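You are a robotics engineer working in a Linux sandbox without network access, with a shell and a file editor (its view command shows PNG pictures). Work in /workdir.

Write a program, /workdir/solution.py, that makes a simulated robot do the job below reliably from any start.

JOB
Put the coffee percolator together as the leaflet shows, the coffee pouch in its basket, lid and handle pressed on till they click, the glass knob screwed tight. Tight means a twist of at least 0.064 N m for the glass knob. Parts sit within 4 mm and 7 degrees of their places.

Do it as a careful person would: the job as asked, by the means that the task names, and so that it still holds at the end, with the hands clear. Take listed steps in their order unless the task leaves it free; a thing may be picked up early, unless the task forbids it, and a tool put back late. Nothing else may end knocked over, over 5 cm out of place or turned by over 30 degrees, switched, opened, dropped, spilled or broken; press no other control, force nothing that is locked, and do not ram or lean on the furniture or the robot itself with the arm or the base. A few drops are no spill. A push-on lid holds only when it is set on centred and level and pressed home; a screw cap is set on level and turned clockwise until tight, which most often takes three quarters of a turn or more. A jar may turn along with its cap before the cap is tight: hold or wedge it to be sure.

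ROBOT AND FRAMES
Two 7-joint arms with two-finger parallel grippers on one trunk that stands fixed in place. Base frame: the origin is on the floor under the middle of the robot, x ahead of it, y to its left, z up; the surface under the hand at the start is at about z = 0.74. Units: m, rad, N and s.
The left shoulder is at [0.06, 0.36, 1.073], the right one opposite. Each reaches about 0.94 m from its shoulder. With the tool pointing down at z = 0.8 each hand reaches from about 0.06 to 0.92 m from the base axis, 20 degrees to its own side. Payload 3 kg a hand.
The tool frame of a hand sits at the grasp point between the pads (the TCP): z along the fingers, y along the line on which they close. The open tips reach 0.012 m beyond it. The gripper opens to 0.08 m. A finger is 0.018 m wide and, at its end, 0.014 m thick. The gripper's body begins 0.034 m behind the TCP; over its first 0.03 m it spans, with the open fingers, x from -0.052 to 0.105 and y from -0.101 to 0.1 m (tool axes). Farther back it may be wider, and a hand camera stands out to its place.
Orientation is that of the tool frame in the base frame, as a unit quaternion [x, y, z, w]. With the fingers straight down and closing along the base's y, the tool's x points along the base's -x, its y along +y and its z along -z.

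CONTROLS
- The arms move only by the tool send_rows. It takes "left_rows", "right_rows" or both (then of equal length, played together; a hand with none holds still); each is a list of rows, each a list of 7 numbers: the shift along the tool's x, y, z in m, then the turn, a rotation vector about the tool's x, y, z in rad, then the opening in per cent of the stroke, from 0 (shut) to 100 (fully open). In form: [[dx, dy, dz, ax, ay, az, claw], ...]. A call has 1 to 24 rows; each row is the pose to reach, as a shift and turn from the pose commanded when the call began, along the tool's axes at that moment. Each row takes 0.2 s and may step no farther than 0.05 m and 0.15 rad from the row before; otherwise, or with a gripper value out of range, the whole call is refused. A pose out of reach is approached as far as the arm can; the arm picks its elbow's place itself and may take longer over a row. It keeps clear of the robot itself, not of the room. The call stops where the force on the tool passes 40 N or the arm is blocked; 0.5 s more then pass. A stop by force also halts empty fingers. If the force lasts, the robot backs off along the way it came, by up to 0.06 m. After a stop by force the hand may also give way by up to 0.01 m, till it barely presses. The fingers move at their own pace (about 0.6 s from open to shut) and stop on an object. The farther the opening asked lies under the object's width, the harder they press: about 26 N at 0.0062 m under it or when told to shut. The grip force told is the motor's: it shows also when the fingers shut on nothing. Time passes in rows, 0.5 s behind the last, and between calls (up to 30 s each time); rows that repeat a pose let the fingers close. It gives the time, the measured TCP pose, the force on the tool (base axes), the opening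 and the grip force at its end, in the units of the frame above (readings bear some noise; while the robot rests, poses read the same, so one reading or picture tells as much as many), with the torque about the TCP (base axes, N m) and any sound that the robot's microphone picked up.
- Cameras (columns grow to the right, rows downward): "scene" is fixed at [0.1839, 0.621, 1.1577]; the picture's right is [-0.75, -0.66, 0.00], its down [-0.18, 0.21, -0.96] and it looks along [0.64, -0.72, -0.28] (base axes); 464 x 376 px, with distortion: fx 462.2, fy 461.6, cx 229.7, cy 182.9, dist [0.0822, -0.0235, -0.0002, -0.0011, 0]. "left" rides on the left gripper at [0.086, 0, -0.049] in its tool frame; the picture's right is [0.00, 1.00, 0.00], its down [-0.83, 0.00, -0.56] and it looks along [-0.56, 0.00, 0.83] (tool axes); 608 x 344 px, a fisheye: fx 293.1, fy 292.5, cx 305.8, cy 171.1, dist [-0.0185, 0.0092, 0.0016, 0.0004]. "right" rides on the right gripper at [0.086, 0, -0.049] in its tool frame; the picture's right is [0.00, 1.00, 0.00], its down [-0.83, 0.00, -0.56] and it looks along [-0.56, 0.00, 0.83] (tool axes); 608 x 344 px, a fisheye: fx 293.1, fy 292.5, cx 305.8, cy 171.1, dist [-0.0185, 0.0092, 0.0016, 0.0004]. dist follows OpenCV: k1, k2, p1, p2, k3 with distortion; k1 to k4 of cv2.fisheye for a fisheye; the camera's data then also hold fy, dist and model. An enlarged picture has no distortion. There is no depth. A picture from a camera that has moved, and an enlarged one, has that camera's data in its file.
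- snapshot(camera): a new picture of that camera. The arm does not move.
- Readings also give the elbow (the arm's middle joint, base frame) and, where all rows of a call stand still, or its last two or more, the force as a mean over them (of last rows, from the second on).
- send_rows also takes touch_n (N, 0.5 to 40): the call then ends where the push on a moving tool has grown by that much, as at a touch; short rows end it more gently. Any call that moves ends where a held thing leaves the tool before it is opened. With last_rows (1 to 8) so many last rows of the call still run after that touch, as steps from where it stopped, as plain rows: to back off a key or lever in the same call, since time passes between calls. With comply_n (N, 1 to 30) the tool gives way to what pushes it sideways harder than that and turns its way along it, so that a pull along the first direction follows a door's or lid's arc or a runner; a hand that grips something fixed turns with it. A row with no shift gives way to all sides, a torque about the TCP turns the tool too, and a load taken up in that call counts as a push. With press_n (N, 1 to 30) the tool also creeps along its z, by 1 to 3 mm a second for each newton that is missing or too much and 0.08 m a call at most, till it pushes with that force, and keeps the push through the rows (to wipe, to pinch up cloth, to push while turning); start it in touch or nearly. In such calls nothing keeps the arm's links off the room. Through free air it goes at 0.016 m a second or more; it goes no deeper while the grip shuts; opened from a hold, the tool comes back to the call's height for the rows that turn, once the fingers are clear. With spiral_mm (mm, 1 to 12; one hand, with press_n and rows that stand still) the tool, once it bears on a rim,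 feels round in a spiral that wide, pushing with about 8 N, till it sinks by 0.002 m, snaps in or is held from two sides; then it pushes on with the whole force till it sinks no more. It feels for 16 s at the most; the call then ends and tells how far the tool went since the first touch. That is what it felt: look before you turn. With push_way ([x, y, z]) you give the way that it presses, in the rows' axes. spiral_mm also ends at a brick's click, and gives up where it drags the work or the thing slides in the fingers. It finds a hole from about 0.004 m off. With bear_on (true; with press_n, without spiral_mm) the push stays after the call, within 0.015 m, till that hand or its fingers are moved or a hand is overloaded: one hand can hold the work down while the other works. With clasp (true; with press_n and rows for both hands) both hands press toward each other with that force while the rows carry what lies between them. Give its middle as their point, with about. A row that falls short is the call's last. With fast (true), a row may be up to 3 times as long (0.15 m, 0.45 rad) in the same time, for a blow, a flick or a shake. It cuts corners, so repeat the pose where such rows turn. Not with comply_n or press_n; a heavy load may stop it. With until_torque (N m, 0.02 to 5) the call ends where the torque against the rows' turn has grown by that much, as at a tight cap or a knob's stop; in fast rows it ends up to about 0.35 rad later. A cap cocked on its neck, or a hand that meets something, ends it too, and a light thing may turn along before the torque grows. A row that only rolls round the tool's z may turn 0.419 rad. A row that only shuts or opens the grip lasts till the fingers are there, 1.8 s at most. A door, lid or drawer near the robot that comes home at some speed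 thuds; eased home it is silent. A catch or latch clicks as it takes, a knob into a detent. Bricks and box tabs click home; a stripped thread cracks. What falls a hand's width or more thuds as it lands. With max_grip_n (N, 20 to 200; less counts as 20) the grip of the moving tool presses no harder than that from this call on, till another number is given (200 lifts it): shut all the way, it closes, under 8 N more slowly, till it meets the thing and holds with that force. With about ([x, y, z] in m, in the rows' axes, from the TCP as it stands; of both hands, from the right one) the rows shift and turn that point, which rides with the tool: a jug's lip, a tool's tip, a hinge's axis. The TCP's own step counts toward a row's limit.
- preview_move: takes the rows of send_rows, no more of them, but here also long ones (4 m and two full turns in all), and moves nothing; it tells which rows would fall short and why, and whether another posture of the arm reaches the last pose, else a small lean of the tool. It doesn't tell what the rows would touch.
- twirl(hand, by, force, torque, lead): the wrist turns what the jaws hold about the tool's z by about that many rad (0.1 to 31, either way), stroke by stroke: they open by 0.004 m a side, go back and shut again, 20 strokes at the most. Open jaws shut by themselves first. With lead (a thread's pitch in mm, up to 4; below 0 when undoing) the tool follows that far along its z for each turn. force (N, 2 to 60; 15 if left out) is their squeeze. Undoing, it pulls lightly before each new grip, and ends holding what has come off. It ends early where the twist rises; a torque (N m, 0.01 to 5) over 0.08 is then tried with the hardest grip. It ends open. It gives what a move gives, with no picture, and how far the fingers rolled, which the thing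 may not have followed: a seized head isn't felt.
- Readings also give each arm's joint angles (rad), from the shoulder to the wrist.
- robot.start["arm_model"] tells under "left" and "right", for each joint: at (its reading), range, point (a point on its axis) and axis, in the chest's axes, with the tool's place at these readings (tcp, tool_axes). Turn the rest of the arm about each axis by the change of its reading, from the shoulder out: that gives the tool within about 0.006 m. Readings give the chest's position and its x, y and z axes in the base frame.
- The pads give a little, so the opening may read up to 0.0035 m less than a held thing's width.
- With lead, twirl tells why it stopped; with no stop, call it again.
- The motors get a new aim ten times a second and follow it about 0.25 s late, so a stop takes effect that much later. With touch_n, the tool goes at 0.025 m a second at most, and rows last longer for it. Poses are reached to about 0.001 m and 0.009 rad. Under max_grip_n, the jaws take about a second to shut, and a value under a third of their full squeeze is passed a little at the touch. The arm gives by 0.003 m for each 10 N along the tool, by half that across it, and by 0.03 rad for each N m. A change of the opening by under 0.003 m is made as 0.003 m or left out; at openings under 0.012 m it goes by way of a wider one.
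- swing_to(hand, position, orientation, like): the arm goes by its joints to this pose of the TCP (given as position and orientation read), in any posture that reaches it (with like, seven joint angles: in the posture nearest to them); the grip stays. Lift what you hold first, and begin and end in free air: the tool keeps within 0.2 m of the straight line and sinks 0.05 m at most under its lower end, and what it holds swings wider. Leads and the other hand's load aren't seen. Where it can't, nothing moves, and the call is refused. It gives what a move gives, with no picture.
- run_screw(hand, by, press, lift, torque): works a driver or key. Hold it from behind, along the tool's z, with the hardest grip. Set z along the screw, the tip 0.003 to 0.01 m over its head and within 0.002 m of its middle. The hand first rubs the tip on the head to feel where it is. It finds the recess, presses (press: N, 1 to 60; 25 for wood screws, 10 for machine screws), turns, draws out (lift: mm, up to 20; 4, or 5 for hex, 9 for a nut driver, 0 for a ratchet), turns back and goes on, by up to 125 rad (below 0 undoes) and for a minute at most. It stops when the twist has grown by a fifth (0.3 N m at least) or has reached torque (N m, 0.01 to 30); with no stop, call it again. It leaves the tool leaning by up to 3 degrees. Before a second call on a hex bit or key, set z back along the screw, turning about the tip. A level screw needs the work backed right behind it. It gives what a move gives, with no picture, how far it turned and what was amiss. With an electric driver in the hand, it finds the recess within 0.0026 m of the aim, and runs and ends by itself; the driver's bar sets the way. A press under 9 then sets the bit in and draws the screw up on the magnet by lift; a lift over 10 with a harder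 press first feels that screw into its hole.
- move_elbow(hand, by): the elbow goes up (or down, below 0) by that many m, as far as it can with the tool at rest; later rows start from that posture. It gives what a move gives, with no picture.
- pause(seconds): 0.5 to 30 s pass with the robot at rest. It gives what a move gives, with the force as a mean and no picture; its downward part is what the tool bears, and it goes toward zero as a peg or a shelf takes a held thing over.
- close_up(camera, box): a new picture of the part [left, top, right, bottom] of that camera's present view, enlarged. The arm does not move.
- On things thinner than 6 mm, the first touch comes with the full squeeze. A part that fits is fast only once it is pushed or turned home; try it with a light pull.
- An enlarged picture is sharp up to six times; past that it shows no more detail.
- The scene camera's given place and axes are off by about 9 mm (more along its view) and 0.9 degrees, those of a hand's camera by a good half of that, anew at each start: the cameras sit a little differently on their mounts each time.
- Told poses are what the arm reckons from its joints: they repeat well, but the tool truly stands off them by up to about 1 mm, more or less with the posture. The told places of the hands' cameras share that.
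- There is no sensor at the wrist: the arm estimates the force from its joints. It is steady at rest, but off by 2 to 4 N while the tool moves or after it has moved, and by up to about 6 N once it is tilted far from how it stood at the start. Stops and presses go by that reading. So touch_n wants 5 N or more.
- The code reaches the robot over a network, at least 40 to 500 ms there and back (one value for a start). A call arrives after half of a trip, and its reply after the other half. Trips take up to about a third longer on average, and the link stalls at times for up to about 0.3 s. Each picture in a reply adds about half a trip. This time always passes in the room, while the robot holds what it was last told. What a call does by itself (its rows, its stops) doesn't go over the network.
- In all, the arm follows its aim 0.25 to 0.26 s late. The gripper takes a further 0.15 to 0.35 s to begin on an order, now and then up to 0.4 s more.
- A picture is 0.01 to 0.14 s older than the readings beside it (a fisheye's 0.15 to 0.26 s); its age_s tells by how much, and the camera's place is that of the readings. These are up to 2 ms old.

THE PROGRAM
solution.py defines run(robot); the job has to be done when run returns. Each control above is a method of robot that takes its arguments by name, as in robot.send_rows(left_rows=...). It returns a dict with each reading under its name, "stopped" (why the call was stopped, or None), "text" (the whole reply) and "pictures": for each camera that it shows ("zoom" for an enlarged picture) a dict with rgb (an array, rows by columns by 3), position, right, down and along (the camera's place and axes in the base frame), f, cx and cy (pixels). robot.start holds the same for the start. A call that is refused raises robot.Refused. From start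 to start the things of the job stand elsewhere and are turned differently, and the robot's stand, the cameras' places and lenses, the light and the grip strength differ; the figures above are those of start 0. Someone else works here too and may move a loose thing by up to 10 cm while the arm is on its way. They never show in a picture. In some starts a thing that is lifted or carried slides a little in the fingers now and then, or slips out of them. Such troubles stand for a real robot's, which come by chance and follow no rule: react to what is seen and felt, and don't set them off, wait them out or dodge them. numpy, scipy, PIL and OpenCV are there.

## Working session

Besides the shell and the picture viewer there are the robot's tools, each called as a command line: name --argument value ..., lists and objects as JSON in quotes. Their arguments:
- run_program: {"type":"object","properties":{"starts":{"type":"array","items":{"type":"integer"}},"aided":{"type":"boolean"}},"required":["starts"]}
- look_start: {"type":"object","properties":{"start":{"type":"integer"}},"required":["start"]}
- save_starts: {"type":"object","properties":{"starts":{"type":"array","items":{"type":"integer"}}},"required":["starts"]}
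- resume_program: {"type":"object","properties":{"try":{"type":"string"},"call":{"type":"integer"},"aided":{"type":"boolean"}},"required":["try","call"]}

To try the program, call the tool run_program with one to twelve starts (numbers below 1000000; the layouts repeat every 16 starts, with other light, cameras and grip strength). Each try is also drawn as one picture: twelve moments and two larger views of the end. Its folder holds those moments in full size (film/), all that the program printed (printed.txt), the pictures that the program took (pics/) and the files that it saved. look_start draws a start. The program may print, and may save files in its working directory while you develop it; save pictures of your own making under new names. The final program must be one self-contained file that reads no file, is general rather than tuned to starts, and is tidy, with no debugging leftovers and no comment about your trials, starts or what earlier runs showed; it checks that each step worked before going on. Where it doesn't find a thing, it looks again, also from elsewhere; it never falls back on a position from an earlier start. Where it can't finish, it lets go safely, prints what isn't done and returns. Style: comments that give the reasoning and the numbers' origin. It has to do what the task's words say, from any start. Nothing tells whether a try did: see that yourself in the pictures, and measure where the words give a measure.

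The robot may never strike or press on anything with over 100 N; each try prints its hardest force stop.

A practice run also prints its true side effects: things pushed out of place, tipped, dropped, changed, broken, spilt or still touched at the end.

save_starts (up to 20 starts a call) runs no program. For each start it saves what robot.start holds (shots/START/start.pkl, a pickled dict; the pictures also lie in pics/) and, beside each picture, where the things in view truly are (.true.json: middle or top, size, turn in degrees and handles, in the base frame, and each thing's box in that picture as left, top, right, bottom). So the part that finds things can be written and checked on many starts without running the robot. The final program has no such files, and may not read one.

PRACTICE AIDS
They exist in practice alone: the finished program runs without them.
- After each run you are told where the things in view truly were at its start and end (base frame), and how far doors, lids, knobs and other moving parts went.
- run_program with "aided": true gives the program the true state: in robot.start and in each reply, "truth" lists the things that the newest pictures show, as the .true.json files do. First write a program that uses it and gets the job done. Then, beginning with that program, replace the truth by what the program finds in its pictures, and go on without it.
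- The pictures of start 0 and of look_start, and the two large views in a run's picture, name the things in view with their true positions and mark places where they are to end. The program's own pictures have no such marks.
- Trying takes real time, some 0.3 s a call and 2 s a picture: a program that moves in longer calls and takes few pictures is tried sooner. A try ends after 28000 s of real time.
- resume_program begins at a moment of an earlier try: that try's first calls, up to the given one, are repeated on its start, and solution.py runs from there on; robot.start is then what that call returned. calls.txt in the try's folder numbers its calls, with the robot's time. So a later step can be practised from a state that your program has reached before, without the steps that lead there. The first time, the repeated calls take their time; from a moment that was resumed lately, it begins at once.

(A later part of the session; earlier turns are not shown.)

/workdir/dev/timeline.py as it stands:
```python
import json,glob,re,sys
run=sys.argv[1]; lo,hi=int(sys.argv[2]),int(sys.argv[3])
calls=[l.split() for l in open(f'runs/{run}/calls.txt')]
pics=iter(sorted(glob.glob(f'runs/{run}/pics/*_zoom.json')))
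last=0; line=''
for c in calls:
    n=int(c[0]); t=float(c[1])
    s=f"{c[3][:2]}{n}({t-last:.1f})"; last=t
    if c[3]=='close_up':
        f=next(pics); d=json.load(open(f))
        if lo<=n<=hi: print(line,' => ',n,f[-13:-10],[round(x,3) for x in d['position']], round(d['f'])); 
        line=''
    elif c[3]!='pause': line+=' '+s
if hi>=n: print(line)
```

View /tmp/a.png

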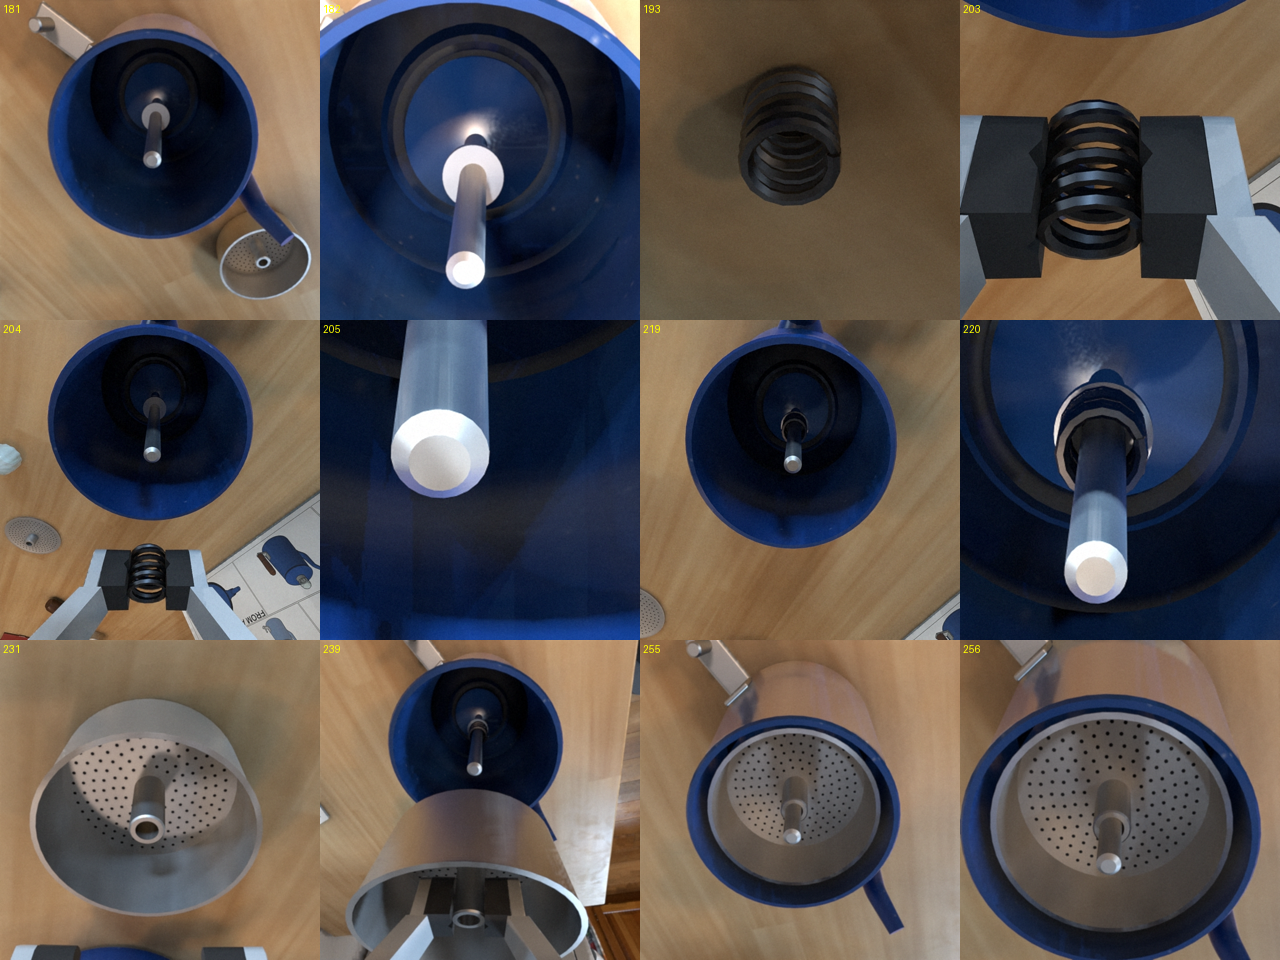

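View /workdir/runs/084_start366/film.png

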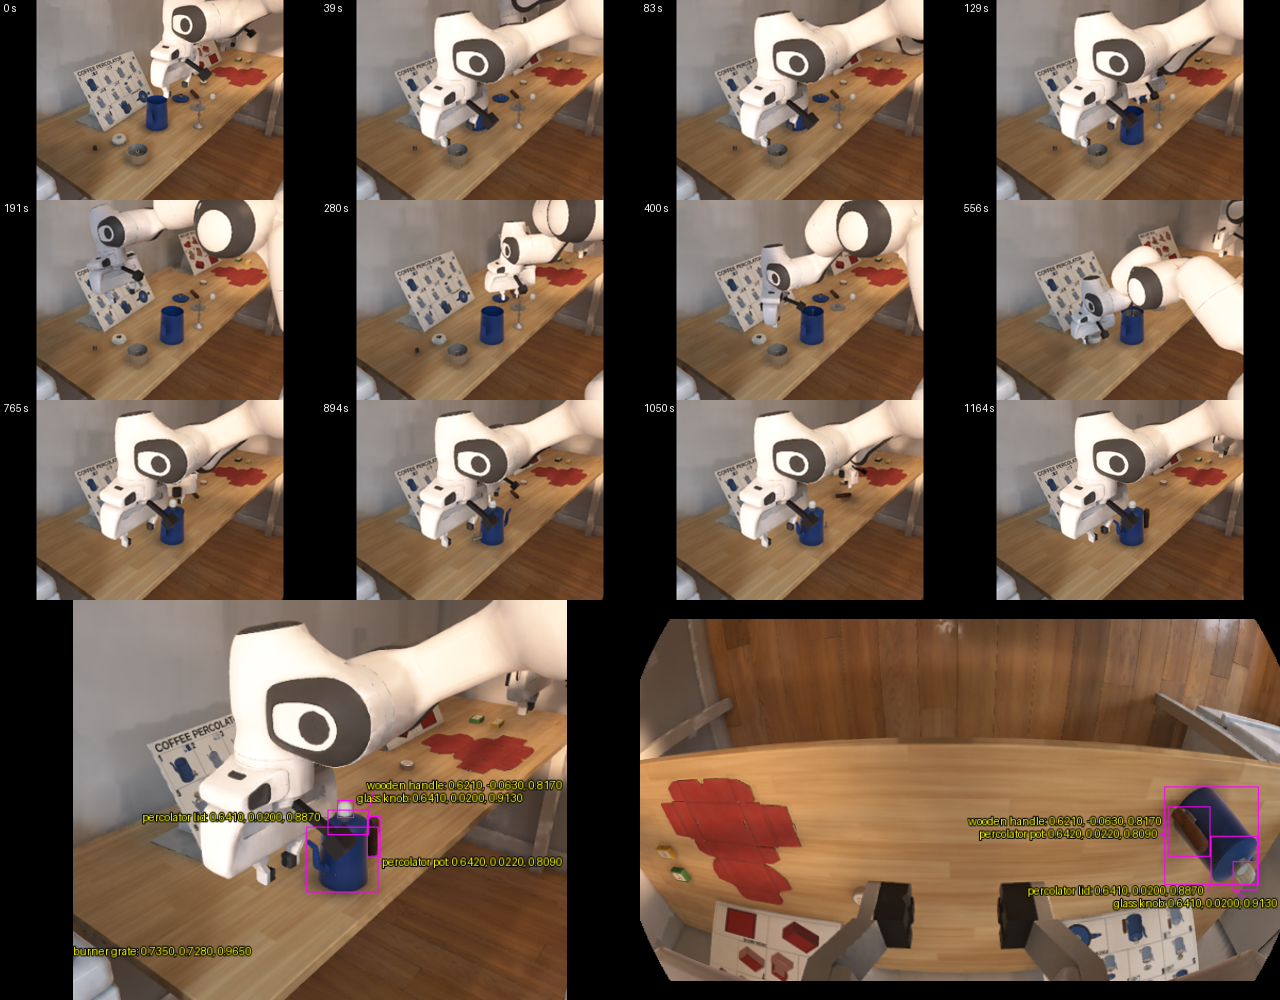

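```bash
cd /workdir && for s in 364 365 366 369; do echo == $s; python3 dev/timeline.py 084_start$s 1 600 | sed 's/.*=>//' | awk '{printf "%s:%s(%s %s %s f%s) ", $1,$2,$3,$4,$5,$6} END{print ""}' | tr -d '[],' | cut -c1-3300; done
```

```text
== 364
9:012(0.599 0.271 1.158 f386) 12:016(0.598 0.041 1.158 f386) 18:024(0.599 -0.19 1.157 f386) 21:028(0.599 -0.421 1.158 f386) 25:033(0.587 -0.026 1.087 f875) 28:037(0.641 -0.133 1.088 f876) 31:041(0.615 -0.079 0.998 f586) 34:045(0.725 -0.151 1.028 f783) 37:049(0.776 -0.029 0.997 f574) 40:053(0.806 -0.026 1.088 f1010) 43:057(0.716 -0.122 1.088 f896) 50:066(0.647 0.057 1.087 f875) 53:070(0.582 -0.044 1.089 f875) 56:074(0.615 0.006 0.998 f581) 59:078(0.732 0.067 1.028 f788) 62:081(0.771 -0.059 0.998 f570) 65:085(0.794 -0.063 1.087 f981) 68:089(0.72 0.039 1.088 f895) 72:094(0.599 0.271 1.157 f386) 75:098(0.601 0.041 1.158 f386) 81:105(0.6 -0.191 1.158 f386) 84:109(0.599 -0.42 1.157 f386) 89:115(0.548 0.381 1.157 f386) 92:119(0.549 0.151 1.157 f386) 97:125(0.549 -0.08 1.158 f386) 100:128(0.551 -0.31 1.157 f386) 108:138(0.515 0.187 0.99 f942) 115:146(0.72 -0.078 1.085 f490) 116:147(0.72 -0.078 1.085 f800) 130:163(0.725 -0.081 1.038 f636) 131:164(0.725 -0.081 1.038 f1380) 141:175(0.544 0.252 0.871 f1705) 153:189(0.599 0.271 1.158 f386) 156:192(0.599 0.041 1.158 f386) 162:199(0.599 -0.19 1.157 f386) 165:202(0.599 -0.421 1.158 f386) 173:211(0.696 0.157 0.845 f1512) 188:227(0.553 0.12 0.872 f1723) 195:235(0.721 -0.077 0.975 f1050) 196:236(0.721 -0.077 0.975 f386) 197:237(0.721 -0.077 0.975 f2268) 210:251(0.724 -0.08 1.038 f633) 211:252(0.724 -0.08 1.038 f2268) 221:263(0.677 0.162 0.889 f685) 229:272(0.67 -0.089 0.992 f392) 230:273(0.67 -0.089 0.992 f454) 231:274(0.67 -0.089 0.992 f2268) 244:287(0.66 -0.122 1.036 f712) 245:288(0.66 -0.122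 1.036 f996) 253:297(0.599 0.271 1.157 f386) 256:300(0.599 0.041 1.158 f386) 262:307(0.599 -0.19 1.157 f386) 265:310(0.6 -0.42 1.157 f386) 270:315(0.548 0.382 1.157 f386) 273:319(0.549 0.15 1.157 f386) 278:324(0.549 -0.08 1.157 f386) 281:327(0.55 -0.311 1.158 f386) 287:334(0.577 0.4 0.875 f951) 294:341(0.673 -0.089 0.978 f560) 295:342(0.673 -0.089 0.978 f396) 296:343(0.673 -0.089 0.978 f2268) 304:352(0.661 -0.122 1.037 f714) 305:353(0.661 -0.122 1.037 f1448) 314:362(0.527 -0.277 0.875 f743) 321:370(0.725 -0.006 0.978 f446) 322:371(0.725 -0.006 0.978 f399) 323:372(0.725 -0.006 0.978 f2268) 336:385(0.75 0.017 1.038 f716) 337:386(0.751 0.017 1.038 f956) 347:397(0.659 -0.272 0.892 f683) 353:403(0.678 0.007 0.996 f422) 354:404(0.678 0.007 0.996 f464) 368:419(0.669 0.043 1.037 f716) 369:420(0.669 0.043 1.038 f786) 379:430(0.745 -0.35 0.878 f1320) 385:437(0.637 -0.039 0.999 f832) 386:438(0.637 -0.039 0.999 f482) 398:450(0.753 -0.097 1.038 f552) 399:451(0.753 -0.097 1.038 f1603) 412:465(0.755 -0.094 1.037 f549) 413:466(0.755 -0.094 1.037 f1575) 426:480(0.757 -0.094 1.038 f549) 427:481(0.757 -0.094 1.038 f1603) 440:494(0.758 -0.091 1.038 f549) 441:495(0.758 -0.091 1.038 f1592) 456:511(0.759 -0.091 1.037 f549) 457:512(0.759 -0.091 1.037 f1571) 470:525(0.763 -0.091 1.037 f549) 471:526(0.763 -0.091 1.037 f1571) 483:539(0.766 -0.09 1.038 f549) 484:540(0.766 -0.09 1.038 f1586) 487:543(0.774 -0.081 1.038 f720) 488:544(0.774 -0.081 1.038 f1490) 497:553(0.577 -0.274 0.872 f779) 505:562(0.737 0.087 1.016 f744) 511:568(0.674 -0.299 0.967 f2268) 514:571(0.597 -0.277 0.968 f2268) 515:572(0.597 -0.277 0.968 f674) 535:593(0.655 -0.199 1.037 f928) 536:594(0.655 -0.199 1.037 f1742) se537(2.1):se538(1.6)(se539(6.0) se540(1.1) sw541(5.6) f) 
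== 365
9:012(0.6 0.27 1.158 f386) 12:016(0.599 0.039 1.157 f386) 18:024(0.598 -0.191 1.157 f386) 21:028(0.597 -0.42 1.157 f386) 25:033(0.629 -0.028 1.088 f877) 28:037(0.679 -0.137 1.087 f865) 31:041(0.653 -0.083 0.998 f582) 34:045(0.762 -0.159 1.027 f780) 37:049(0.818 -0.039 0.997 f581) 40:052(0.842 -0.038 1.087 f983) 43:056(0.754 -0.13 1.087 f897) 47:061(0.64 -0.041 0.986 f461) 62:080(0.616 0.109 1.088 f877) 65:083(0.556 0.006 1.088 f881) 68:087(0.587 0.058 0.998 f581) 71:090(0.7 0.123 1.028 f784) 74:094(0.745 -0.0 0.997 f574) 77:097(0.775 -0.007 1.088 f1010) 80:101(0.69 0.095 1.088 f902) 84:106(0.599 0.269 1.157 f386) 87:109(0.598 0.039 1.157 f386) 93:116(0.597 -0.19 1.158 f386) 96:120(0.598 -0.421 1.157 f386) 106:132(0.821 0.242 0.835 f729) 117:144(0.599 0.269 1.157 f386) 120:148(0.6 0.039 1.158 f386) 126:155(0.598 -0.19 1.157 f386) 129:158(0.599 -0.42 1.157 f386) 136:166(0.798 0.288 0.834 f728) 154:186(0.672 0.148 0.99 f950) 160:193(0.626 -0.025 1.085 f488) 161:194(0.626 -0.025 1.085 f800) 172:206(0.622 -0.028 1.037 f633) 173:207(0.622 -0.028 1.037 f1384) 183:218(0.593 0.244 0.872 f1723) 190:226(0.648 -0.036 0.976 f1049) 191:227(0.648 -0.036 0.976 f386) 192:228(0.648 -0.036 0.976 f2268) 204:241(0.646 -0.041 1.038 f633) 205:242(0.646 -0.041 1.038 f2268) 214:251(0.601 0.304 0.889 f685) 221:259(0.647 -0.037 0.993 f393) 222:260(0.647 -0.037 0.993 f454) 223:261(0.647 -0.037 0.993 f2268) 236:275(0.638 -0.071 1.037 f714) 237:276(0.638 -0.071 1.037 f1004) 247:287(0.74 0.252 0.875 f946) 253:293(0.635 -0.032 0.978 f565) 254:294(0.635 -0.031 0.978 f406) 255:295(0.635 -0.031 0.978 f2268) 268:309(0.617 -0.063 1.037 f720) 269:310(0.617 -0.063 1.037 f1443) 278:319(0.555 -0.352 0.875 f746) 284:326(0.644 0.061 0.981 f451) 285:327(0.644 0.061 0.981 f407) 286:328(0.644 0.061 0.981 f2268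) 296:338(0.633 0.097 1.038 f721) 297:339(0.633 0.097 1.038 f962) 307:350(0.712 -0.271 0.892 f687) 313:356(0.631 0.059 0.993 f422) 314:357(0.631 0.059 0.993 f466) 328:372(0.613 0.087 1.038 f720) 329:373(0.613 0.087 1.038 f783) 339:384(0.517 -0.155 0.878 f1332) 346:391(0.694 0.053 0.999 f834) 347:392(0.694 0.053 0.999 f480) 358:404(0.732 -0.033 1.037 f557) 359:405(0.732 -0.033 1.037 f1595) 372:418(0.73 -0.033 1.038 f554) 373:419(0.73 -0.033 1.038 f1607) 386:433(0.73 -0.034 1.038 f557) 387:434(0.73 -0.034 1.038 f1607) 402:450(0.73 -0.034 1.038 f557) 403:451(0.73 -0.034 1.038 f1592) 416:464(0.731 -0.033 1.037 f554) 417:465(0.731 -0.033 1.037 f1607) 430:479(0.73 -0.035 1.037 f554) 431:480(0.73 -0.035 1.037 f1592) 434:483(0.735 -0.028 1.038 f714) 435:484(0.735 -0.028 1.038 f1481) 445:495(0.854 -0.383 0.872 f776) 450:500(0.647 -0.372 0.871 f776) 459:509(0.66 0.134 1.016 f751) 466:517(0.655 -0.257 0.966 f2268) 469:520(0.579 -0.238 0.966 f2268) 470:521(0.579 -0.238 0.966 f664) 490:542(0.665 -0.161 1.037 f942) 491:543(0.665 -0.161 1.037 f1745) se492(1.7):se493(1.3)(se494(5.4) se495(1.3) sw496(0.9) f) 
== 366
9:012(0.598 0.27 1.157 f386) 12:016(0.599 0.039 1.157 f386) 18:024(0.598 -0.189 1.156 f386) 21:028(0.599 -0.419 1.158 f386) 25:033(0.647 -0.019 1.087 f950) 28:037(0.698 -0.123 1.088 f934) 31:041(0.689 -0.065 0.998 f582) 34:045(0.796 -0.139 1.028 f783) 37:049(0.852 -0.018 0.997 f576) 40:053(0.843 -0.034 1.088 f847) 43:057(0.775 -0.118 1.087 f902) 48:063(0.667 -0.044 0.985 f457) 64:084(0.602 0.11 1.088 f872) 67:087(0.54 0.008 1.088 f880) 70:091(0.57 0.059 0.997 f582) 73:094(0.685 0.123 1.028 f784) 76:098(0.729 -0.001 0.999 f575) 79:102(0.758 -0.008 1.087 f1003) 82:105(0.675 0.095 1.087 f897) 86:110(0.599 0.27 1.157 f386) 89:113(0.598 0.039 1.158 f386) 95:120(0.597 -0.19 1.158 f386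) 98:124(0.598 -0.419 1.157 f386) 107:135(0.761 0.286 0.871 f1708) 125:155(0.543 -0.09 0.99 f944) 131:162(0.657 0.061 1.084 f486) 132:163(0.657 0.061 1.084 f800) 146:178(0.658 0.067 1.036 f627) 147:179(0.658 0.067 1.036 f1368) 157:190(0.74 0.293 0.872 f1725) 163:197(0.616 -0.032 0.974 f1056) 164:198(0.616 -0.032 0.974 f396) 165:199(0.616 -0.032 0.974 f2268) 172:207(0.614 -0.036 1.038 f639) 173:208(0.614 -0.036 1.038 f2268) 183:219(0.595 0.164 0.89 f686) 189:225(0.631 -0.036 0.992 f387) 190:226(0.631 -0.036 0.992 f451) 191:227(0.631 -0.036 0.992 f2268) 204:241(0.62 -0.07 1.038 f716) 205:242(0.62 -0.07 1.038 f1006) 215:253(0.724 0.197 0.875 f944) 228:268(0.599 0.269 1.158 f386) 231:271(0.597 0.04 1.158 f386) 237:277(0.598 -0.19 1.157 f386) 240:281(0.597 -0.42 1.155 f386) 248:289(0.679 0.156 0.874 f946) 254:296(0.607 -0.023 0.976 f558) 255:297(0.607 -0.023 0.976 f388) 256:298(0.607 -0.023 0.976 f2268) 265:307(0.582 -0.048 1.039 f720) 266:308(0.582 -0.048 1.039 f1457) 276:319(0.621 -0.317 0.875 f747) 282:325(0.627 0.063 0.977 f446) 283:326(0.627 0.062 0.977 f395) 284:327(0.627 0.062 0.977 f2268) 291:335(0.616 0.098 1.038 f716) 292:336(0.616 0.098 1.038 f956) 302:347(0.751 -0.341 0.892 f689) 309:354(0.616 0.059 0.994 f419) 310:355(0.616 0.059 0.994 f464) 318:364(0.596 0.088 1.037 f720) 319:365(0.596 0.088 1.037 f788) 328:374(0.611 -0.445 0.878 f1329) 335:382(0.678 0.051 1.0 f827) 336:383(0.678 0.051 0.999 f478) 348:395(0.715 -0.031 1.037 f552) 349:396(0.715 -0.031 1.037 f1607) 362:410(0.713 -0.032 1.037 f554) 363:411(0.713 -0.032 1.037 f1595) 376:425(0.713 -0.032 1.038 f557) 377:426(0.713 -0.032 1.038 f1607) 390:439(0.713 -0.032 1.037 f554) 391:440(0.713 -0.032 1.037 f1592) 404:454(0.713 -0.032 1.037 f554) 405:455(0.713 -0.032 1.037 f1605) 418:469(0.712 -0.03 1.038 f554) 419:470(0.712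 -0.03 1.038 f1605) 432:483(0.712 -0.03 1.037 f554) 433:484(0.712 -0.03 1.037 f1603) 445:497(0.713 -0.026 1.038 f554) 446:498(0.713 -0.026 1.038 f1607) 449:501(0.717 -0.017 1.038 f716) 450:502(0.717 -0.017 1.038 f1481) 460:512(0.713 -0.357 0.872 f782) 468:521(0.599 0.27 1.157 f386) 471:524(0.598 0.039 1.157 f386) 477:530(0.598 -0.19 1.157 f386) 480:533(0.598 -0.419 1.158 f386) 484:537(0.717 -0.489 0.872 f549) 488:542(0.679 -0.524 0.872 f779) 499:553(0.674 0.138 1.017 f745) 505:559(0.616 -0.248 0.967 f2268) 508:562(0.538 -0.225 0.967 f2268) 509:563(0.538 -0.225 0.967 f674) 528:583(0.602 -0.148 1.037 f934) 529:584(0.602 -0.148 1.037 f1749) se530(2.0):se531(1.5)(se532(5.7) se533(1.4) sw534(1.6) f) 
== 369
9:012(0.599 0.27 1.157 f386) 12:016(0.599 0.041 1.157 f386) 18:024(0.599 -0.19 1.157 f386) 21:028(0.6 -0.42 1.158 f386) 25:033(0.647 -0.015 1.088 f965) 28:037(0.698 -0.12 1.087 f956) 31:041(0.689 -0.059 1.085 f896) 34:045(0.798 -0.135 1.063 f920) 37:049(0.852 -0.014 1.085 f868) 40:053(0.842 -0.029 1.088 f836) 43:057(0.775 -0.113 1.088 f904) 48:064(0.732 -0.113 0.957 f351) 63:083(0.661 0.067 1.088 f878) 66:087(0.599 -0.035 1.087 f871) 69:090(0.631 0.015 1.049 f758) 72:094(0.747 0.079 1.027 f789) 75:097(0.787 -0.046 1.038 f716) 78:101(0.804 -0.044 1.087 f951) 81:104(0.735 0.05 1.087 f902) 85:109(0.598 0.27 1.157 f386) 88:112(0.599 0.04 1.155 f386) 94:119(0.599 -0.19 1.158 f386) 97:123(0.6 -0.42 1.159 f386) 106:133(0.807 -0.39 0.852 f528) 110:138(0.805 -0.39 0.864 f570) 128:159(0.754 0.219 0.848 f799) 147:180(0.53 -0.025 0.99 f950) 154:188(0.75 -0.057 1.084 f490) 155:189(0.75 -0.057 1.084 f796) 164:199(0.754 -0.06 1.038 f636) 165:200(0.754 -0.06 1.038 f1390) 175:211(0.652 0.174 0.871 f1705) 181:218(0.693 -0.078 0.975 f1057) 182:219(0.693 -0.078 0.975 f387) 183:220(0.693 -0.078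 0.975 f2268) 196:234(0.691 -0.082 1.037 f633) 197:235(0.691 -0.082 1.037 f2268) 207:246(0.536 0.216 0.889 f690) 214:253(0.74 -0.067 0.993 f389) 215:254(0.74 -0.067 0.993 f456) 216:255(0.74 -0.067 0.993 f2268) 229:269(0.764 -0.091 1.037 f716) 230:270(0.764 -0.091 1.038 f999) 240:281(0.727 0.213 0.874 f946) 246:288(0.678 -0.074 0.976 f563) 247:289(0.678 -0.074 0.976 f406) 248:290(0.678 -0.074 0.976 f2268) 261:303(0.661 -0.104 1.036 f716) 262:304(0.661 -0.104 1.036 f1443) 272:315(0.644 -0.237 0.875 f743) 278:322(0.694 0.02 0.978 f444) 279:323(0.694 0.02 0.978 f395) 280:324(0.694 0.02 0.978 f2268) 293:337(0.691 0.055 1.038 f717) 294:338(0.691 0.055 1.038 f963) 304:349(0.741 -0.386 0.892 f682) 315:361(0.599 0.271 1.157 f386) 318:364(0.597 0.04 1.157 f386) 324:370(0.6 -0.19 1.157 f386) 327:373(0.6 -0.419 1.158 f386) 331:378(0.753 -0.449 0.892 f689) 338:385(0.696 0.021 0.994 f426) 339:386(0.696 0.021 0.994 f464) 347:395(0.69 0.053 1.037 f707) 348:396(0.69 0.053 1.037 f777) 358:406(0.652 -0.392 0.88 f1342) 366:415(0.745 0.005 0.998 f832) 367:416(0.745 0.005 0.998 f474) 383:432(0.774 -0.085 1.038 f547) 384:433(0.773 -0.085 1.038 f1590) 397:447(0.775 -0.084 1.038 f549) 398:448(0.775 -0.084 1.038 f1588) 411:462(0.775 -0.083 1.038 f547) 412:463(0.775 -0.083 1.038 f1592) 428:479(0.775 -0.083 1.038 f549) 429:480(0.775 -0.083 1.038 f1595) 442:494(0.775 -0.082 1.038 f549) 443:495(0.775 -0.082 1.038 f1586) 446:498(0.785 -0.073 1.038 f721) 447:499(0.785 -0.073 1.038 f1490) 457:509(0.602 -0.327 0.872 f775) 468:521(0.775 0.081 1.017 f758) 474:527(0.655 -0.279 0.967 f2268) 477:530(0.578 -0.259 0.967 f2268) 478:531(0.578 -0.259 0.967 f666) 496:550(0.618 -0.17 1.038 f935) 497:551(0.618 -0.17 1.038 f1742) se498(2.1):se499(1.6)(se500(5.8) se501(1.4) sw502(1.3) f) 
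```

```bash
cd /workdir && sed -n 1,480p solution.py
```

```text
"""Put the coffee percolator together.

The leaflet's order is: stem into the well of the pot, then spring, basket, pouch and spreader
plate down the stem, lid pressed on, knob screwed into the lid, handle pressed onto its pin.

Every part is round, so each is described by its cross-section and found by laying the edges of
that shape over the pictures of the hand cameras. Each part is measured three times: on the
table to grip it, in the fingers to aim it, and in its place to check it.

Units are m, rad and N in the base frame, except where a table says mm.
"""
from copy import copy
from dataclasses import dataclass, replace
from functools import cached_property, lru_cache
from itertools import product

import cv2
import numpy as np
from scipy.optimize import least_squares
from scipy.spatial.transform import Rotation

MM = 0.001
TABLE = 0.74  # height of the table top, from the task
UP = np.array([0.0, 0.0, 1.0])
SKIN = 5 * MM  # spacing of the points that stand for a surface when room is checked


def unit(v):
    return v / (np.linalg.norm(v, axis=-1, keepdims=True) + 1e-12)


def turn(vector):
    """The matrix of a rotation vector."""
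    return Rotation.from_rotvec(vector).as_matrix()


def heading(angle):
    """The level unit vector at this angle from the base's x."""
    return np.array([np.cos(angle), np.sin(angle), 0.0])


def sloping(angle, slope):
    return np.cos(slope) * heading(angle) + np.sin(slope) * UP


def bearing(v):
    return float(np.arctan2(v[1], v[0]))


def wrap(angle):
    return (angle + np.pi) % (2 * np.pi) - np.pi


def gap(a, b):
    """The level distance between points."""
    return np.linalg.norm(np.asarray(a)[..., :2] - np.asarray(b)[..., :2], axis=-1)


def at_height(point, z):
    return np.array([point[0], point[1], z])


def square_to(axis):
    """Two unit vectors that make a right-handed frame with the axis."""
    first = unit(np.cross(np.eye(3)[np.argmin(np.abs(axis))], axis))
    return first, np.cross(axis, first)


def ring(radius, height, count):
    return np.array([radius * heading(2 * np.pi * k / count) + height * UP for k in range(count)])


def grid(spans, step):
    """Shifts in steps over a box with these half sizes."""
    lines = [np.arange(-round(span / step), round(span / step) + 1) * step for span in spans]
    return np.stack(np.meshgrid(*lines, indexing="ij"), axis=-1).reshape(-1, len(spans))


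# The part of the table's plane that the hands can reach, in steps of 3 mm.
TABLE_SPOTS = np.array([0.74, -0.12, TABLE]) + grid((0.24, 0.58, 0), 3 * MM)


@dataclass(frozen=True)
class Place:
    """Where a round part is: the middle of its foot, the way its axis points, and how well
    that matched the picture (0 to 1)."""
    foot: np.ndarray
    axis: np.ndarray
    match: float = 0.0

    def frame(self):
        return np.column_stack([*square_to(self.axis), self.axis])

    def along(self, distance):
        return self.foot + distance * self.axis

    def moved(self, shift):
        return replace(self, foot=self.foot + shift)

    def turned(self, spin, about):
        return replace(self, foot=about + turn(spin * UP) @ (self.foot - about), axis=turn(spin * UP) @ self.axis)

    def lies(self):
        return self.axis[2] < 0.7


# ---------------------------------------------------------------------------------- shapes


class Lathe:
    """A solid of revolution, given by its cross-section: (radius, height) in mm, out along the
    bottom, up the outside, in over the top and down the bore. Flutes, coils or folds take the
    true edges up to rough mm from it."""

    CELL = 0.25 * MM

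    def __init__(self, *section, rough=0.3):
        self.section, self.rough = np.array(section, float) * MM, rough * MM
        self.radius, self.height = self.section.max(axis=0)
        solid = np.zeros((int(self.height / self.CELL) + 5, int(self.radius / self.CELL) + 5), np.uint8)
        cv2.fillPoly(solid, [np.round(self.section / self.CELL + [0, 2]).astype(np.int32)], 1)
        # Shaved by a cell, so that a point on the surface doesn't hide itself.
        self.solid = cv2.erode(solid, np.ones((3, 3), np.uint8)) > 0
        self.sides = np.roll(self.section, -1, axis=0) - self.section
        self.normals = unit(self.sides[:, ::-1] * [1, -1])
        outline = np.vstack([np.linspace(corner, corner + side, int(np.linalg.norm(side) / SKIN) + 1, endpoint=False)
                             for corner, side in zip(self.section, self.sides)])
        self.skin = np.vstack([ring(r, z, int(2 * np.pi * r / SKIN) + 1) for r, z in outline])

    def hides(self, place, points, eye):
        """Which of the points this solid hides from the eye."""
        frame = place.frame()
        start = (points - place.foot) @ frame
        way = unit(eye - points) @ frame
        # Each ray is followed through the ball round the solid.
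        ball = np.hypot(self.radius, self.height / 2)
        entry = np.maximum(0.7 * MM, ((self.height / 2 * UP - start) * way).sum(axis=1) - ball)
        steps = entry[:, None] + np.arange(0, 2 * ball, 0.8 * MM)
        x, y, z = (start[:, k, None] + way[:, k, None] * steps for k in range(3))
        rows = np.clip(z / self.CELL + 2.5, 0, self.solid.shape[0] - 1).astype(int)
        columns = np.minimum(np.hypot(x, y) / self.CELL + 0.5, self.solid.shape[1] - 1).astype(int)
        return self.solid[rows, columns].any(axis=1)

    def surface(self, place):
        return place.foot + self.skin @ place.frame().T

    def screen(self, place):
        return lambda points, eye: self.hides(place, points, eye)

    def edges(self, place, eye, spacing):
        """Points on the edges that show from the eye, and the edges' directions there."""
        frame = place.frame()
        ex, ey, ez = (eye - place.foot) @ frame
        out, toward = np.hypot(ex, ey) + 1e-9, np.arctan2(ey, ex)
        points, ways = [], []
        for k, (r, z) in enumerate(self.section):
            before, after = self.normals[k - 1], self.normals[k]
            if r > 0 and before[0] * after[1] > before[1] * after[0]:
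                # A corner that stands out of the section is a circle. A sharp one always shows
                # as an edge, a blunt one only where the surface turns away from the eye.
                count = max(12, int(2 * np.pi * r / spacing))
                angle = toward + (np.arange(count) + 0.5) * 2 * np.pi / count
                sight = np.column_stack([out * np.cos(angle - toward) - r, np.full(count, ez - z)])
                first, second = sight @ before > 0, sight @ after > 0
                angle = angle[(first | second) if before @ after < 0.6 else (first != second)]
                points.append(np.column_stack([r * np.cos(angle), r * np.sin(angle), 0 * angle + z]))
                ways.append(np.column_stack([-np.sin(angle), np.cos(angle), 0 * angle]))
            if after[0] > 0.05:
                # An outward side is a cone, whose outline is two straight lines.
                cosine = (r - after[1] * (ez - z) / after[0]) / out
                count = int(np.linalg.norm(self.sides[k]) / spacing + 0.5)
                if abs(cosine) < 1 and count:
                    line = self.section[k] + (np.arange(count)[:, None] + 0.5) / count * self.sides[k]
                    for angle in toward + np.array([-1, 1]) * np.arccos(cosine):
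                        plane = np.array([heading(angle), UP])
                        points.append(line @ plane)
                        ways.append(np.tile(unit(self.sides[k]) @ plane, (count, 1)))
        points, ways = place.foot + np.vstack(points) @ frame.T, np.vstack(ways) @ frame.T
        shown = ~self.hides(place, points, eye)
        return points[shown], ways[shown]


# -------------------------------------------------------------------------------- pictures


def sample(image, pixels):
    """The image's values at these pixels; zero outside it."""
    shape = pixels.shape[:-1]
    flat = np.clip(pixels.reshape(-1, 2), -9, 9999).astype(np.float32)
    # OpenCV's remap takes fewer than 32768 points a row.
    padded = np.vstack([flat, np.zeros((-len(flat) % 256 + 256, 2), np.float32)]).reshape(-1, 256, 2)
    values = cv2.remap(image, padded, None, cv2.INTER_LINEAR)
    return values.reshape(-1, *image.shape[2:])[:len(flat)].reshape(shape + image.shape[2:])


def disc(radius):
    return cv2.getStructuringElement(cv2.MORPH_ELLIPSE, (2 * round(radius) + 1,) * 2)


class View:
    """An enlarged picture, which is a plain pinhole's, the place of its camera, and the screen
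    that its own hand makes. A screen tells which of some points it hides from an eye."""

    # A step in the logarithm of the light of this much a pixel counts as half an edge. The
    # wood's grain and the soft shadows stay well under it.
    EDGE = 0.03

    def __init__(self, picture, mount, hand):
        self.picture, self.hand, self.focal = picture, hand, picture["f"]
        self.centre = np.array([picture["cx"], picture["cy"]])
        self.size = picture["rgb"].shape[:2]
        self.remount(mount)
        dx, dy = (cv2.Sobel(self.light(), -1, k, 1 - k, scale=1 / 8) for k in (1, 0))
        self.slopes = np.dstack([(dx * dx).mean(2), (dx * dy).mean(2), (dy * dy).mean(2)])
        self.fields = {}

    def light(self):
        """With logarithms, an edge counts as much in the dark pot as in the sun."""
        return np.log(cv2.GaussianBlur(self.picture["rgb"].astype(np.float32), (0, 0), 0.8) + 10)

    def remount(self, mount):
        """Correct the camera's told place by a shift and a turn along its own axes."""
        told = np.array([self.picture[k] for k in ("right", "down", "along")])
        self.eye = self.picture["position"] + mount[:3] @ told
        self.axes = turn(mount[3:]).T @ told

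    def pixels(self, points):
        local = (points - self.eye) @ self.axes.T
        return self.centre + self.focal * local[..., :2] / np.maximum(local[..., 2:], 1e-3)

    def pixel_size(self, point):
        return max((point - self.eye) @ self.axes[2], 0.03) / self.focal

    def shows(self, points):
        pixels = self.pixels(points)
        inside = ((pixels > 2) & (pixels < np.array(self.size[::-1]) - 3)).all(axis=-1)
        return inside & ~self.hand(points, self.eye)

    @cached_property
    def colours(self):
        """Each pixel's brightness, warmth (red over blue) and redness (red over green), as
        logarithms less the table's. That takes out the light and the camera's colour cast.
        Brightness is taken against the pixels round about, which takes out the shadows too."""
        red, green, blue = cv2.split(self.light())
        light = (red + green + blue) / 3
        around = cv2.medianBlur((light * 40).astype(np.uint8), 91) / np.float32(40)  # it takes bytes only
        table = self.pixels(TABLE_SPOTS[self.shows(TABLE_SPOTS)])
        return [plane - np.median(sample(plane, table)) for plane in (light - around, red - blue, red - green)]

    @cached_property
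    def grey(self):
        """A mask of what isn't wood. The table's sheen is up to 0.25 less warm than the rest of
        it; paper and steel are greyer."""
        return cv2.morphologyEx((self.colours[1] < -0.25).astype(np.float32), cv2.MORPH_OPEN, disc(4))

    def silhouette(self, skin):
        """A mask of the pixels that a thing with this skin covers."""
        mask = np.zeros(self.size, np.float32)
        x, y = np.round(self.pixels(skin)).astype(int).T
        inside = (x >= 0) & (y >= 0) & (x < mask.shape[1]) & (y < mask.shape[0])
        mask[y[inside], x[inside]] = 1
        return cv2.erode(cv2.dilate(mask, disc(12)), disc(10))  # fills in between the skin's points

    def across(self, points, ways):
        """In the picture, the unit normals of edges that run these ways."""
        run = unit(self.pixels(points + MM * ways) - self.pixels(points))
        return run[:, ::-1] * [1, -1]

    def field(self, blur):
        """Each pixel's edge as a vector at twice its angle and at most 1 long, smeared over
        about blur pixels. Along a line it adds up; on dots and noise it cancels."""
        blur = max(1, round(blur))
        if blur not in self.fields:
            xx, xy, yy = cv2.split(self.slopes)
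            field = np.dstack([xx - yy, 2 * xy]) / (xx + yy + self.EDGE ** 2)[..., None]
            field = cv2.GaussianBlur(field, (0, 0), blur) * np.float32(np.hypot(1, blur / 1.5))
            self.fields[blur] = field / np.maximum(1, np.linalg.norm(field, axis=2, keepdims=True))
        return self.fields[blur]

    def support(self, points, ways, shifts, step):
        """For each shift of these edges, how well the picture bears them out (0 to 1)."""
        nx, ny = self.across(points, ways).T
        field = self.field(0.5 * step / self.pixel_size(points.mean(axis=0)))
        found = sample(field, self.pixels(points + shifts[:, None]))
        return (found[..., 0] * (nx * nx - ny * ny) + found[..., 1] * 2 * nx * ny).mean(axis=1)

    def nearest_edges(self, points, ways, reach):
        """For each point, the best edge of its direction within reach pixels: where it is, its
        normal, and its strength (0 for none)."""
        pixels, normals = self.pixels(points), self.across(points, ways)
        offsets = np.arange(-np.ceil(reach) - 1, np.ceil(reach) + 1.5)
        xx, xy, yy = np.moveaxis(sample(self.slopes, pixels[:, None] + offsets[:, None] * normals[:, None]), 2, 0)
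        nx, ny = normals[:, :1], normals[:, 1:]
        energy = np.maximum(xx * nx * nx + 2 * xy * nx * ny + yy * ny * ny, 0)
        # With 0.8 of its energy along the normal, an edge runs within 27 degrees of the way sought.
        strength = energy / (energy + self.EDGE ** 2) * (energy > 0.8 * (xx + yy))
        # A parabola through three neighbours places each peak to a fraction of a pixel.
        left, here, right = (np.sqrt(energy[:, k:len(offsets) - 2 + k]) for k in range(3))
        peak = (here >= left) & (here > right)
        offsets = offsets[1:-1] + peak * 0.5 * (right - left) / np.where(peak, 2 * here - left - right, 1)
        strength = strength[:, 1:-1] * peak
        pick = np.arange(len(points)), np.argmax(strength * np.exp(-(offsets / reach) ** 2), axis=1)
        return pixels + offsets[pick][:, None] * normals, normals, strength[pick]


def visible_edges(view, shape, place, spacing, screens):
    points, ways = shape.edges(place, view.eye, spacing)
    shown = view.shows(points)
    for screen in screens:
        shown &= ~screen(points, view.eye)
    return points[shown], ways[shown]


def fit(views, shape, place, slack, lean=0.0, screens=(), reach=2 * MM):
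    """Move the shape from a place that is right within about reach till its edges lie on those
    in the views. slack (x, y, z) and lean tell how far it can truly be off in each way; zero
    holds it. The result's match is the share of its edges that were found."""
    slack = np.array([*slack, lean, lean]) + 1e-9
    first, sideways = place, np.array(square_to(place.axis))
    centre = first.along(shape.height / 2)

    def moved(change):
        spin = turn(change[3:] @ sideways)
        return lambda points: centre + change[:3] + (points - centre) @ spin.T

    change, match = np.zeros(5), 0.0
    # Least squares, with the search for each point's edge narrowed round by round.
    for share in (1, 0.7, 0.5, 0.3, 0.15, 0, 0):
        rows, misses, hits = [np.diag(1 / slack)], [-change / slack], []
        for view in views:
            size = view.pixel_size(centre)
            points, ways = visible_edges(view, shape, place, 5 * size, screens)
            if len(points) < 12:
                continue
            span = max(1.8, max(share * reach, 1.5 * shape.rough) / size)
            found, normals, strength = view.nearest_edges(points, ways, span)
            miss = ((found - view.pixels(points)) * normals).sum(axis=1)
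            # Neighbouring points share their errors, so each counts as good to 2 pixels only.
            weight = np.sqrt(strength / (1 + (miss / (0.4 * span)) ** 2)) / 2
            slopes = [((view.pixels(moved(nudge)(points)) - view.pixels(points)) * normals).sum(axis=1) / 1e-5
                      for nudge in 1e-5 * np.eye(5)]
            rows.append(np.column_stack(slopes) * weight[:, None])
            misses.append(miss * weight)
            hits.append(np.sqrt(strength) * (np.abs(miss) < max(1.0, shape.rough / size)))
        if not hits:
            return replace(first, match=0.0)
        change = change + slack * np.linalg.lstsq(np.vstack(rows) * slack, np.concatenate(misses), rcond=None)[0]
        place = Place(moved(change)(first.foot), turn(change[3:] @ sideways) @ first.axis)
        match = float(np.concatenate(hits).mean())
    return replace(place, match=match)


def locate(views, shape, place, spans, lean=0.0, screens=()):
    """Find the shape within spans (x, y, z) of the place: try a grid of shifts, a finer one
    round each of the best few, and fit from there. Several are followed up because the two
    edges of a thin wall are easily taken for each other."""
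    spacing = (shape.radius + shape.height) / 20
    edges = [(view, *visible_edges(view, shape, place, spacing, screens)) for view in views]

    def scores(shifts, step):
        return sum((view.support(points, ways, shifts, step) for view, points, ways in edges if len(points)),
                   np.zeros(len(shifts)))

    step = max(1.2 * MM, max(spans) / 10)
    coarse = grid(spans, step)
    fine = grid(np.minimum(spans, step), step / 3)
    remaining, results = scores(coarse, step), []
    while len(results) < 4 and remaining.max() > -1:
        shift = coarse[np.argmax(remaining)]
        remaining[np.linalg.norm(coarse - shift, axis=1) < 1.9 * step] = -1
        shift = shift + fine[np.argmax(scores(shift + fine, step / 3))]
        results.append(fit(views, shape, place.moved(shift), spans, lean, screens,
                           reach=step / 2 + lean * (shape.radius + shape.height / 2)))
    return max(results, key=lambda result: result.match)


def calibrate(views, shape, place, screens):
    """The camera's error on its mount, and the place of a shape that it saw from all sides: only
    with the right mount do the views agree on that place. Also gives how far they still differ."""
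    mount, spans = np.zeros(6), (0.015, 0.015, 0.01)
    top = shape.height * UP
    for _ in range(3):
        seen = []
        for view in views:
            view.remount(mount)
            found = locate([view], shape, place, spans, screens=screens)
            seen.append(view.axes @ (found.foot + top - view.eye))

        def misses(guess):
            for view in views:
                view.remount(guess[:6])
            common = at_height(guess[6:], TABLE) + top
            apart = [view.eye + point @ view.axes - common for view, point in zip(views, seen)]
            # A view is good to about 0.3 mm; the task puts the mount's error at 5 mm and 0.009 rad.
            return np.concatenate([np.ravel(apart) / (0.3 * MM), guess[:3] / (5 * MM), guess[3:6] / 0.009])

        best = least_squares(misses, [*mount, *place.foot[:2]], x_scale=MM, loss="soft_l1")
        mount, place, spans = best.x[:6], Place(at_height(best.x[6:], TABLE), UP), (3 * MM,) * 3
    return mount, place, np.abs(best.fun[:-6]).max() * 0.3 * MM


# ----------------------------------------------------------------------------------- parts


# Colours as View.colours gives them; the limits lie about halfway between part and table.
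def blue(light, warmth, redness):
    return warmth < -0.9


def cool(light, warmth, redness):
    return warmth < -0.16


def pale(light, warmth, redness):
    return (warmth < -0.16) & (warmth > -0.9) & (light > -0.8)


def dark(light, warmth, redness):
    return (light < -0.4) & (warmth < 0) & (warmth > -0.9)


def brown(light, warmth, redness):
    return (light < -0.3) & (redness > -0.03)


@dataclass(frozen=True, eq=False)
class Part:
    """A part as it is seen, held and fitted. The lengths are measured on the parts."""
    name: str
    shape: Lathe
    colour: object  # tells its colour from the table's ...
    face: tuple     # ... on this circle (radius and height in mm)
    grip: float     # height of the TCP over its foot: low enough to hold, with the tips clear
    width: float    # across that grip
    seat: float     # height of its foot over the pot's once it is in place
    waist: float = 0.0  # if it can lie on its side: how far from its foot it is taken then ...
    slope: float = 0.0  # ... and how its axis slopes


POT = Part("pot", Lathe((0, 0), (55, 0), (56, 3), (49.6, 136), (48.7, 138), (46.35, 138), (53, 4), (0, 4)),
           cool, (30, 138), grip=0.128, width=0.003, seat=0.0)
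STEM = Part("stem", Lathe((0, 0), (25.3, 0), (26, 3.3), (4, 18.3), (4, 59), (8.7, 59), (9, 62.3), (4, 62.3), (4, 141),
                          (2.9, 142), (0, 142)),
            pale, (16, 10), grip=0.132, width=0.008, seat=0.004, waist=0.08, slope=-0.158)
SPRING = Part("spring", Lathe((5.9, 0.7), (7.9, 0.7), (7.9, 17), (5.9, 17), rough=0.7),
              dark, (4, 11), grip=0.014, width=0.016, seat=0.066, waist=0.0085)
BASKET = Part("basket", Lathe((4.5, 0), (39.2, 0), (40.8, 1.7), (42.5, 40), (40.4, 40), (39, 2), (7, 2), (7, 33),
                              (6.3, 34), (4.5, 34)),
              pale, (24, 38), grip=0.032, width=0.014, seat=0.084)
POUCH = Part("pouch", Lathe((9, 0), (25.3, 0), (30.4, 9), (30.2, 13), (26, 26), (11.6, 26), (8.5, 21), rough=1.0),
             pale, (18, 26), grip=0.017, width=0.059, seat=0.087)
PLATE = Part("plate", Lathe((4.5, 0), (43.4, 0), (43.5, 2), (8, 2), (8, 15.3), (7.3, 16), (4.5, 16)),
             pale, (28, 2), grip=0.017, width=0.016, seat=0.124)
LID = Part("lid", Lathe((43.8, 0), (45.2, 0), (45.8, 7), (49.9, 7), (50, 9), (48.8, 9.6), (16, 20), (16, 32),
                        (10.8, 32), (10.8, 16), (44, 7)),
           blue, (33, 15), grip=0.034, width=0.032, seat=0.131)
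KNOB = Part("knob", Lathe((0, 0), (10, 0), (10, 6.7), (16, 6.7), (16.4, 18.5), (14.5, 27), (8, 32), (0, 33), rough=0.8),
            pale, (7, 24), grip=0.021, width=0.032, seat=0.157)
HANDLE = Part("handle", Lathe((4.5, 0), (12, 0), (12, 28), (13, 58.5), (12, 83.5), (9, 89.5), (0, 89.5), (0, 30),
                              (4.5, 30)),
              brown, (4, 45), grip=0.0635, width=0.0255, seat=0.032, waist=0.0635, slope=0.018)
STEPS = (STEM, SPRING, BASKET, POUCH, PLATE, LID, KNOB, HANDLE)
# These are too small or too uneven for their size in a picture to tell how far off they are.
ROUGH = (SPRING, POUCH, KNOB)

RIM = ring(POT.shape.radius, POT.shape.height, 12)
# The handle's pin stands this far out from the pot's axis, on a bracket opposite the spout.
PIN, PIN_OUT = Lathe((0, 0), (4, 0), (4, 29), (3, 30), (0, 30)), 0.086
# Spout, bracket and pin as tubes: distance out toward the pin, height and radius, in mm.
TUBES = (((-52, 52, 9), (-73, 69, 8), (-76, 108, 7), (-93, 130, 5)),
         ((54, 31, 8), (94, 31, 8)),
         ((86, 35, 4), (86, 62, 4)))


def tubes(pot, yaw):
    """Points along the pot's tubes when the pin faces this way, with direction and radius."""
    plane, rows = np.array([heading(yaw), UP]), []
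    for tube in TUBES:
        for first, last in zip(tube, tube[1:]):
            line = np.linspace(first, last, 8) * MM
```

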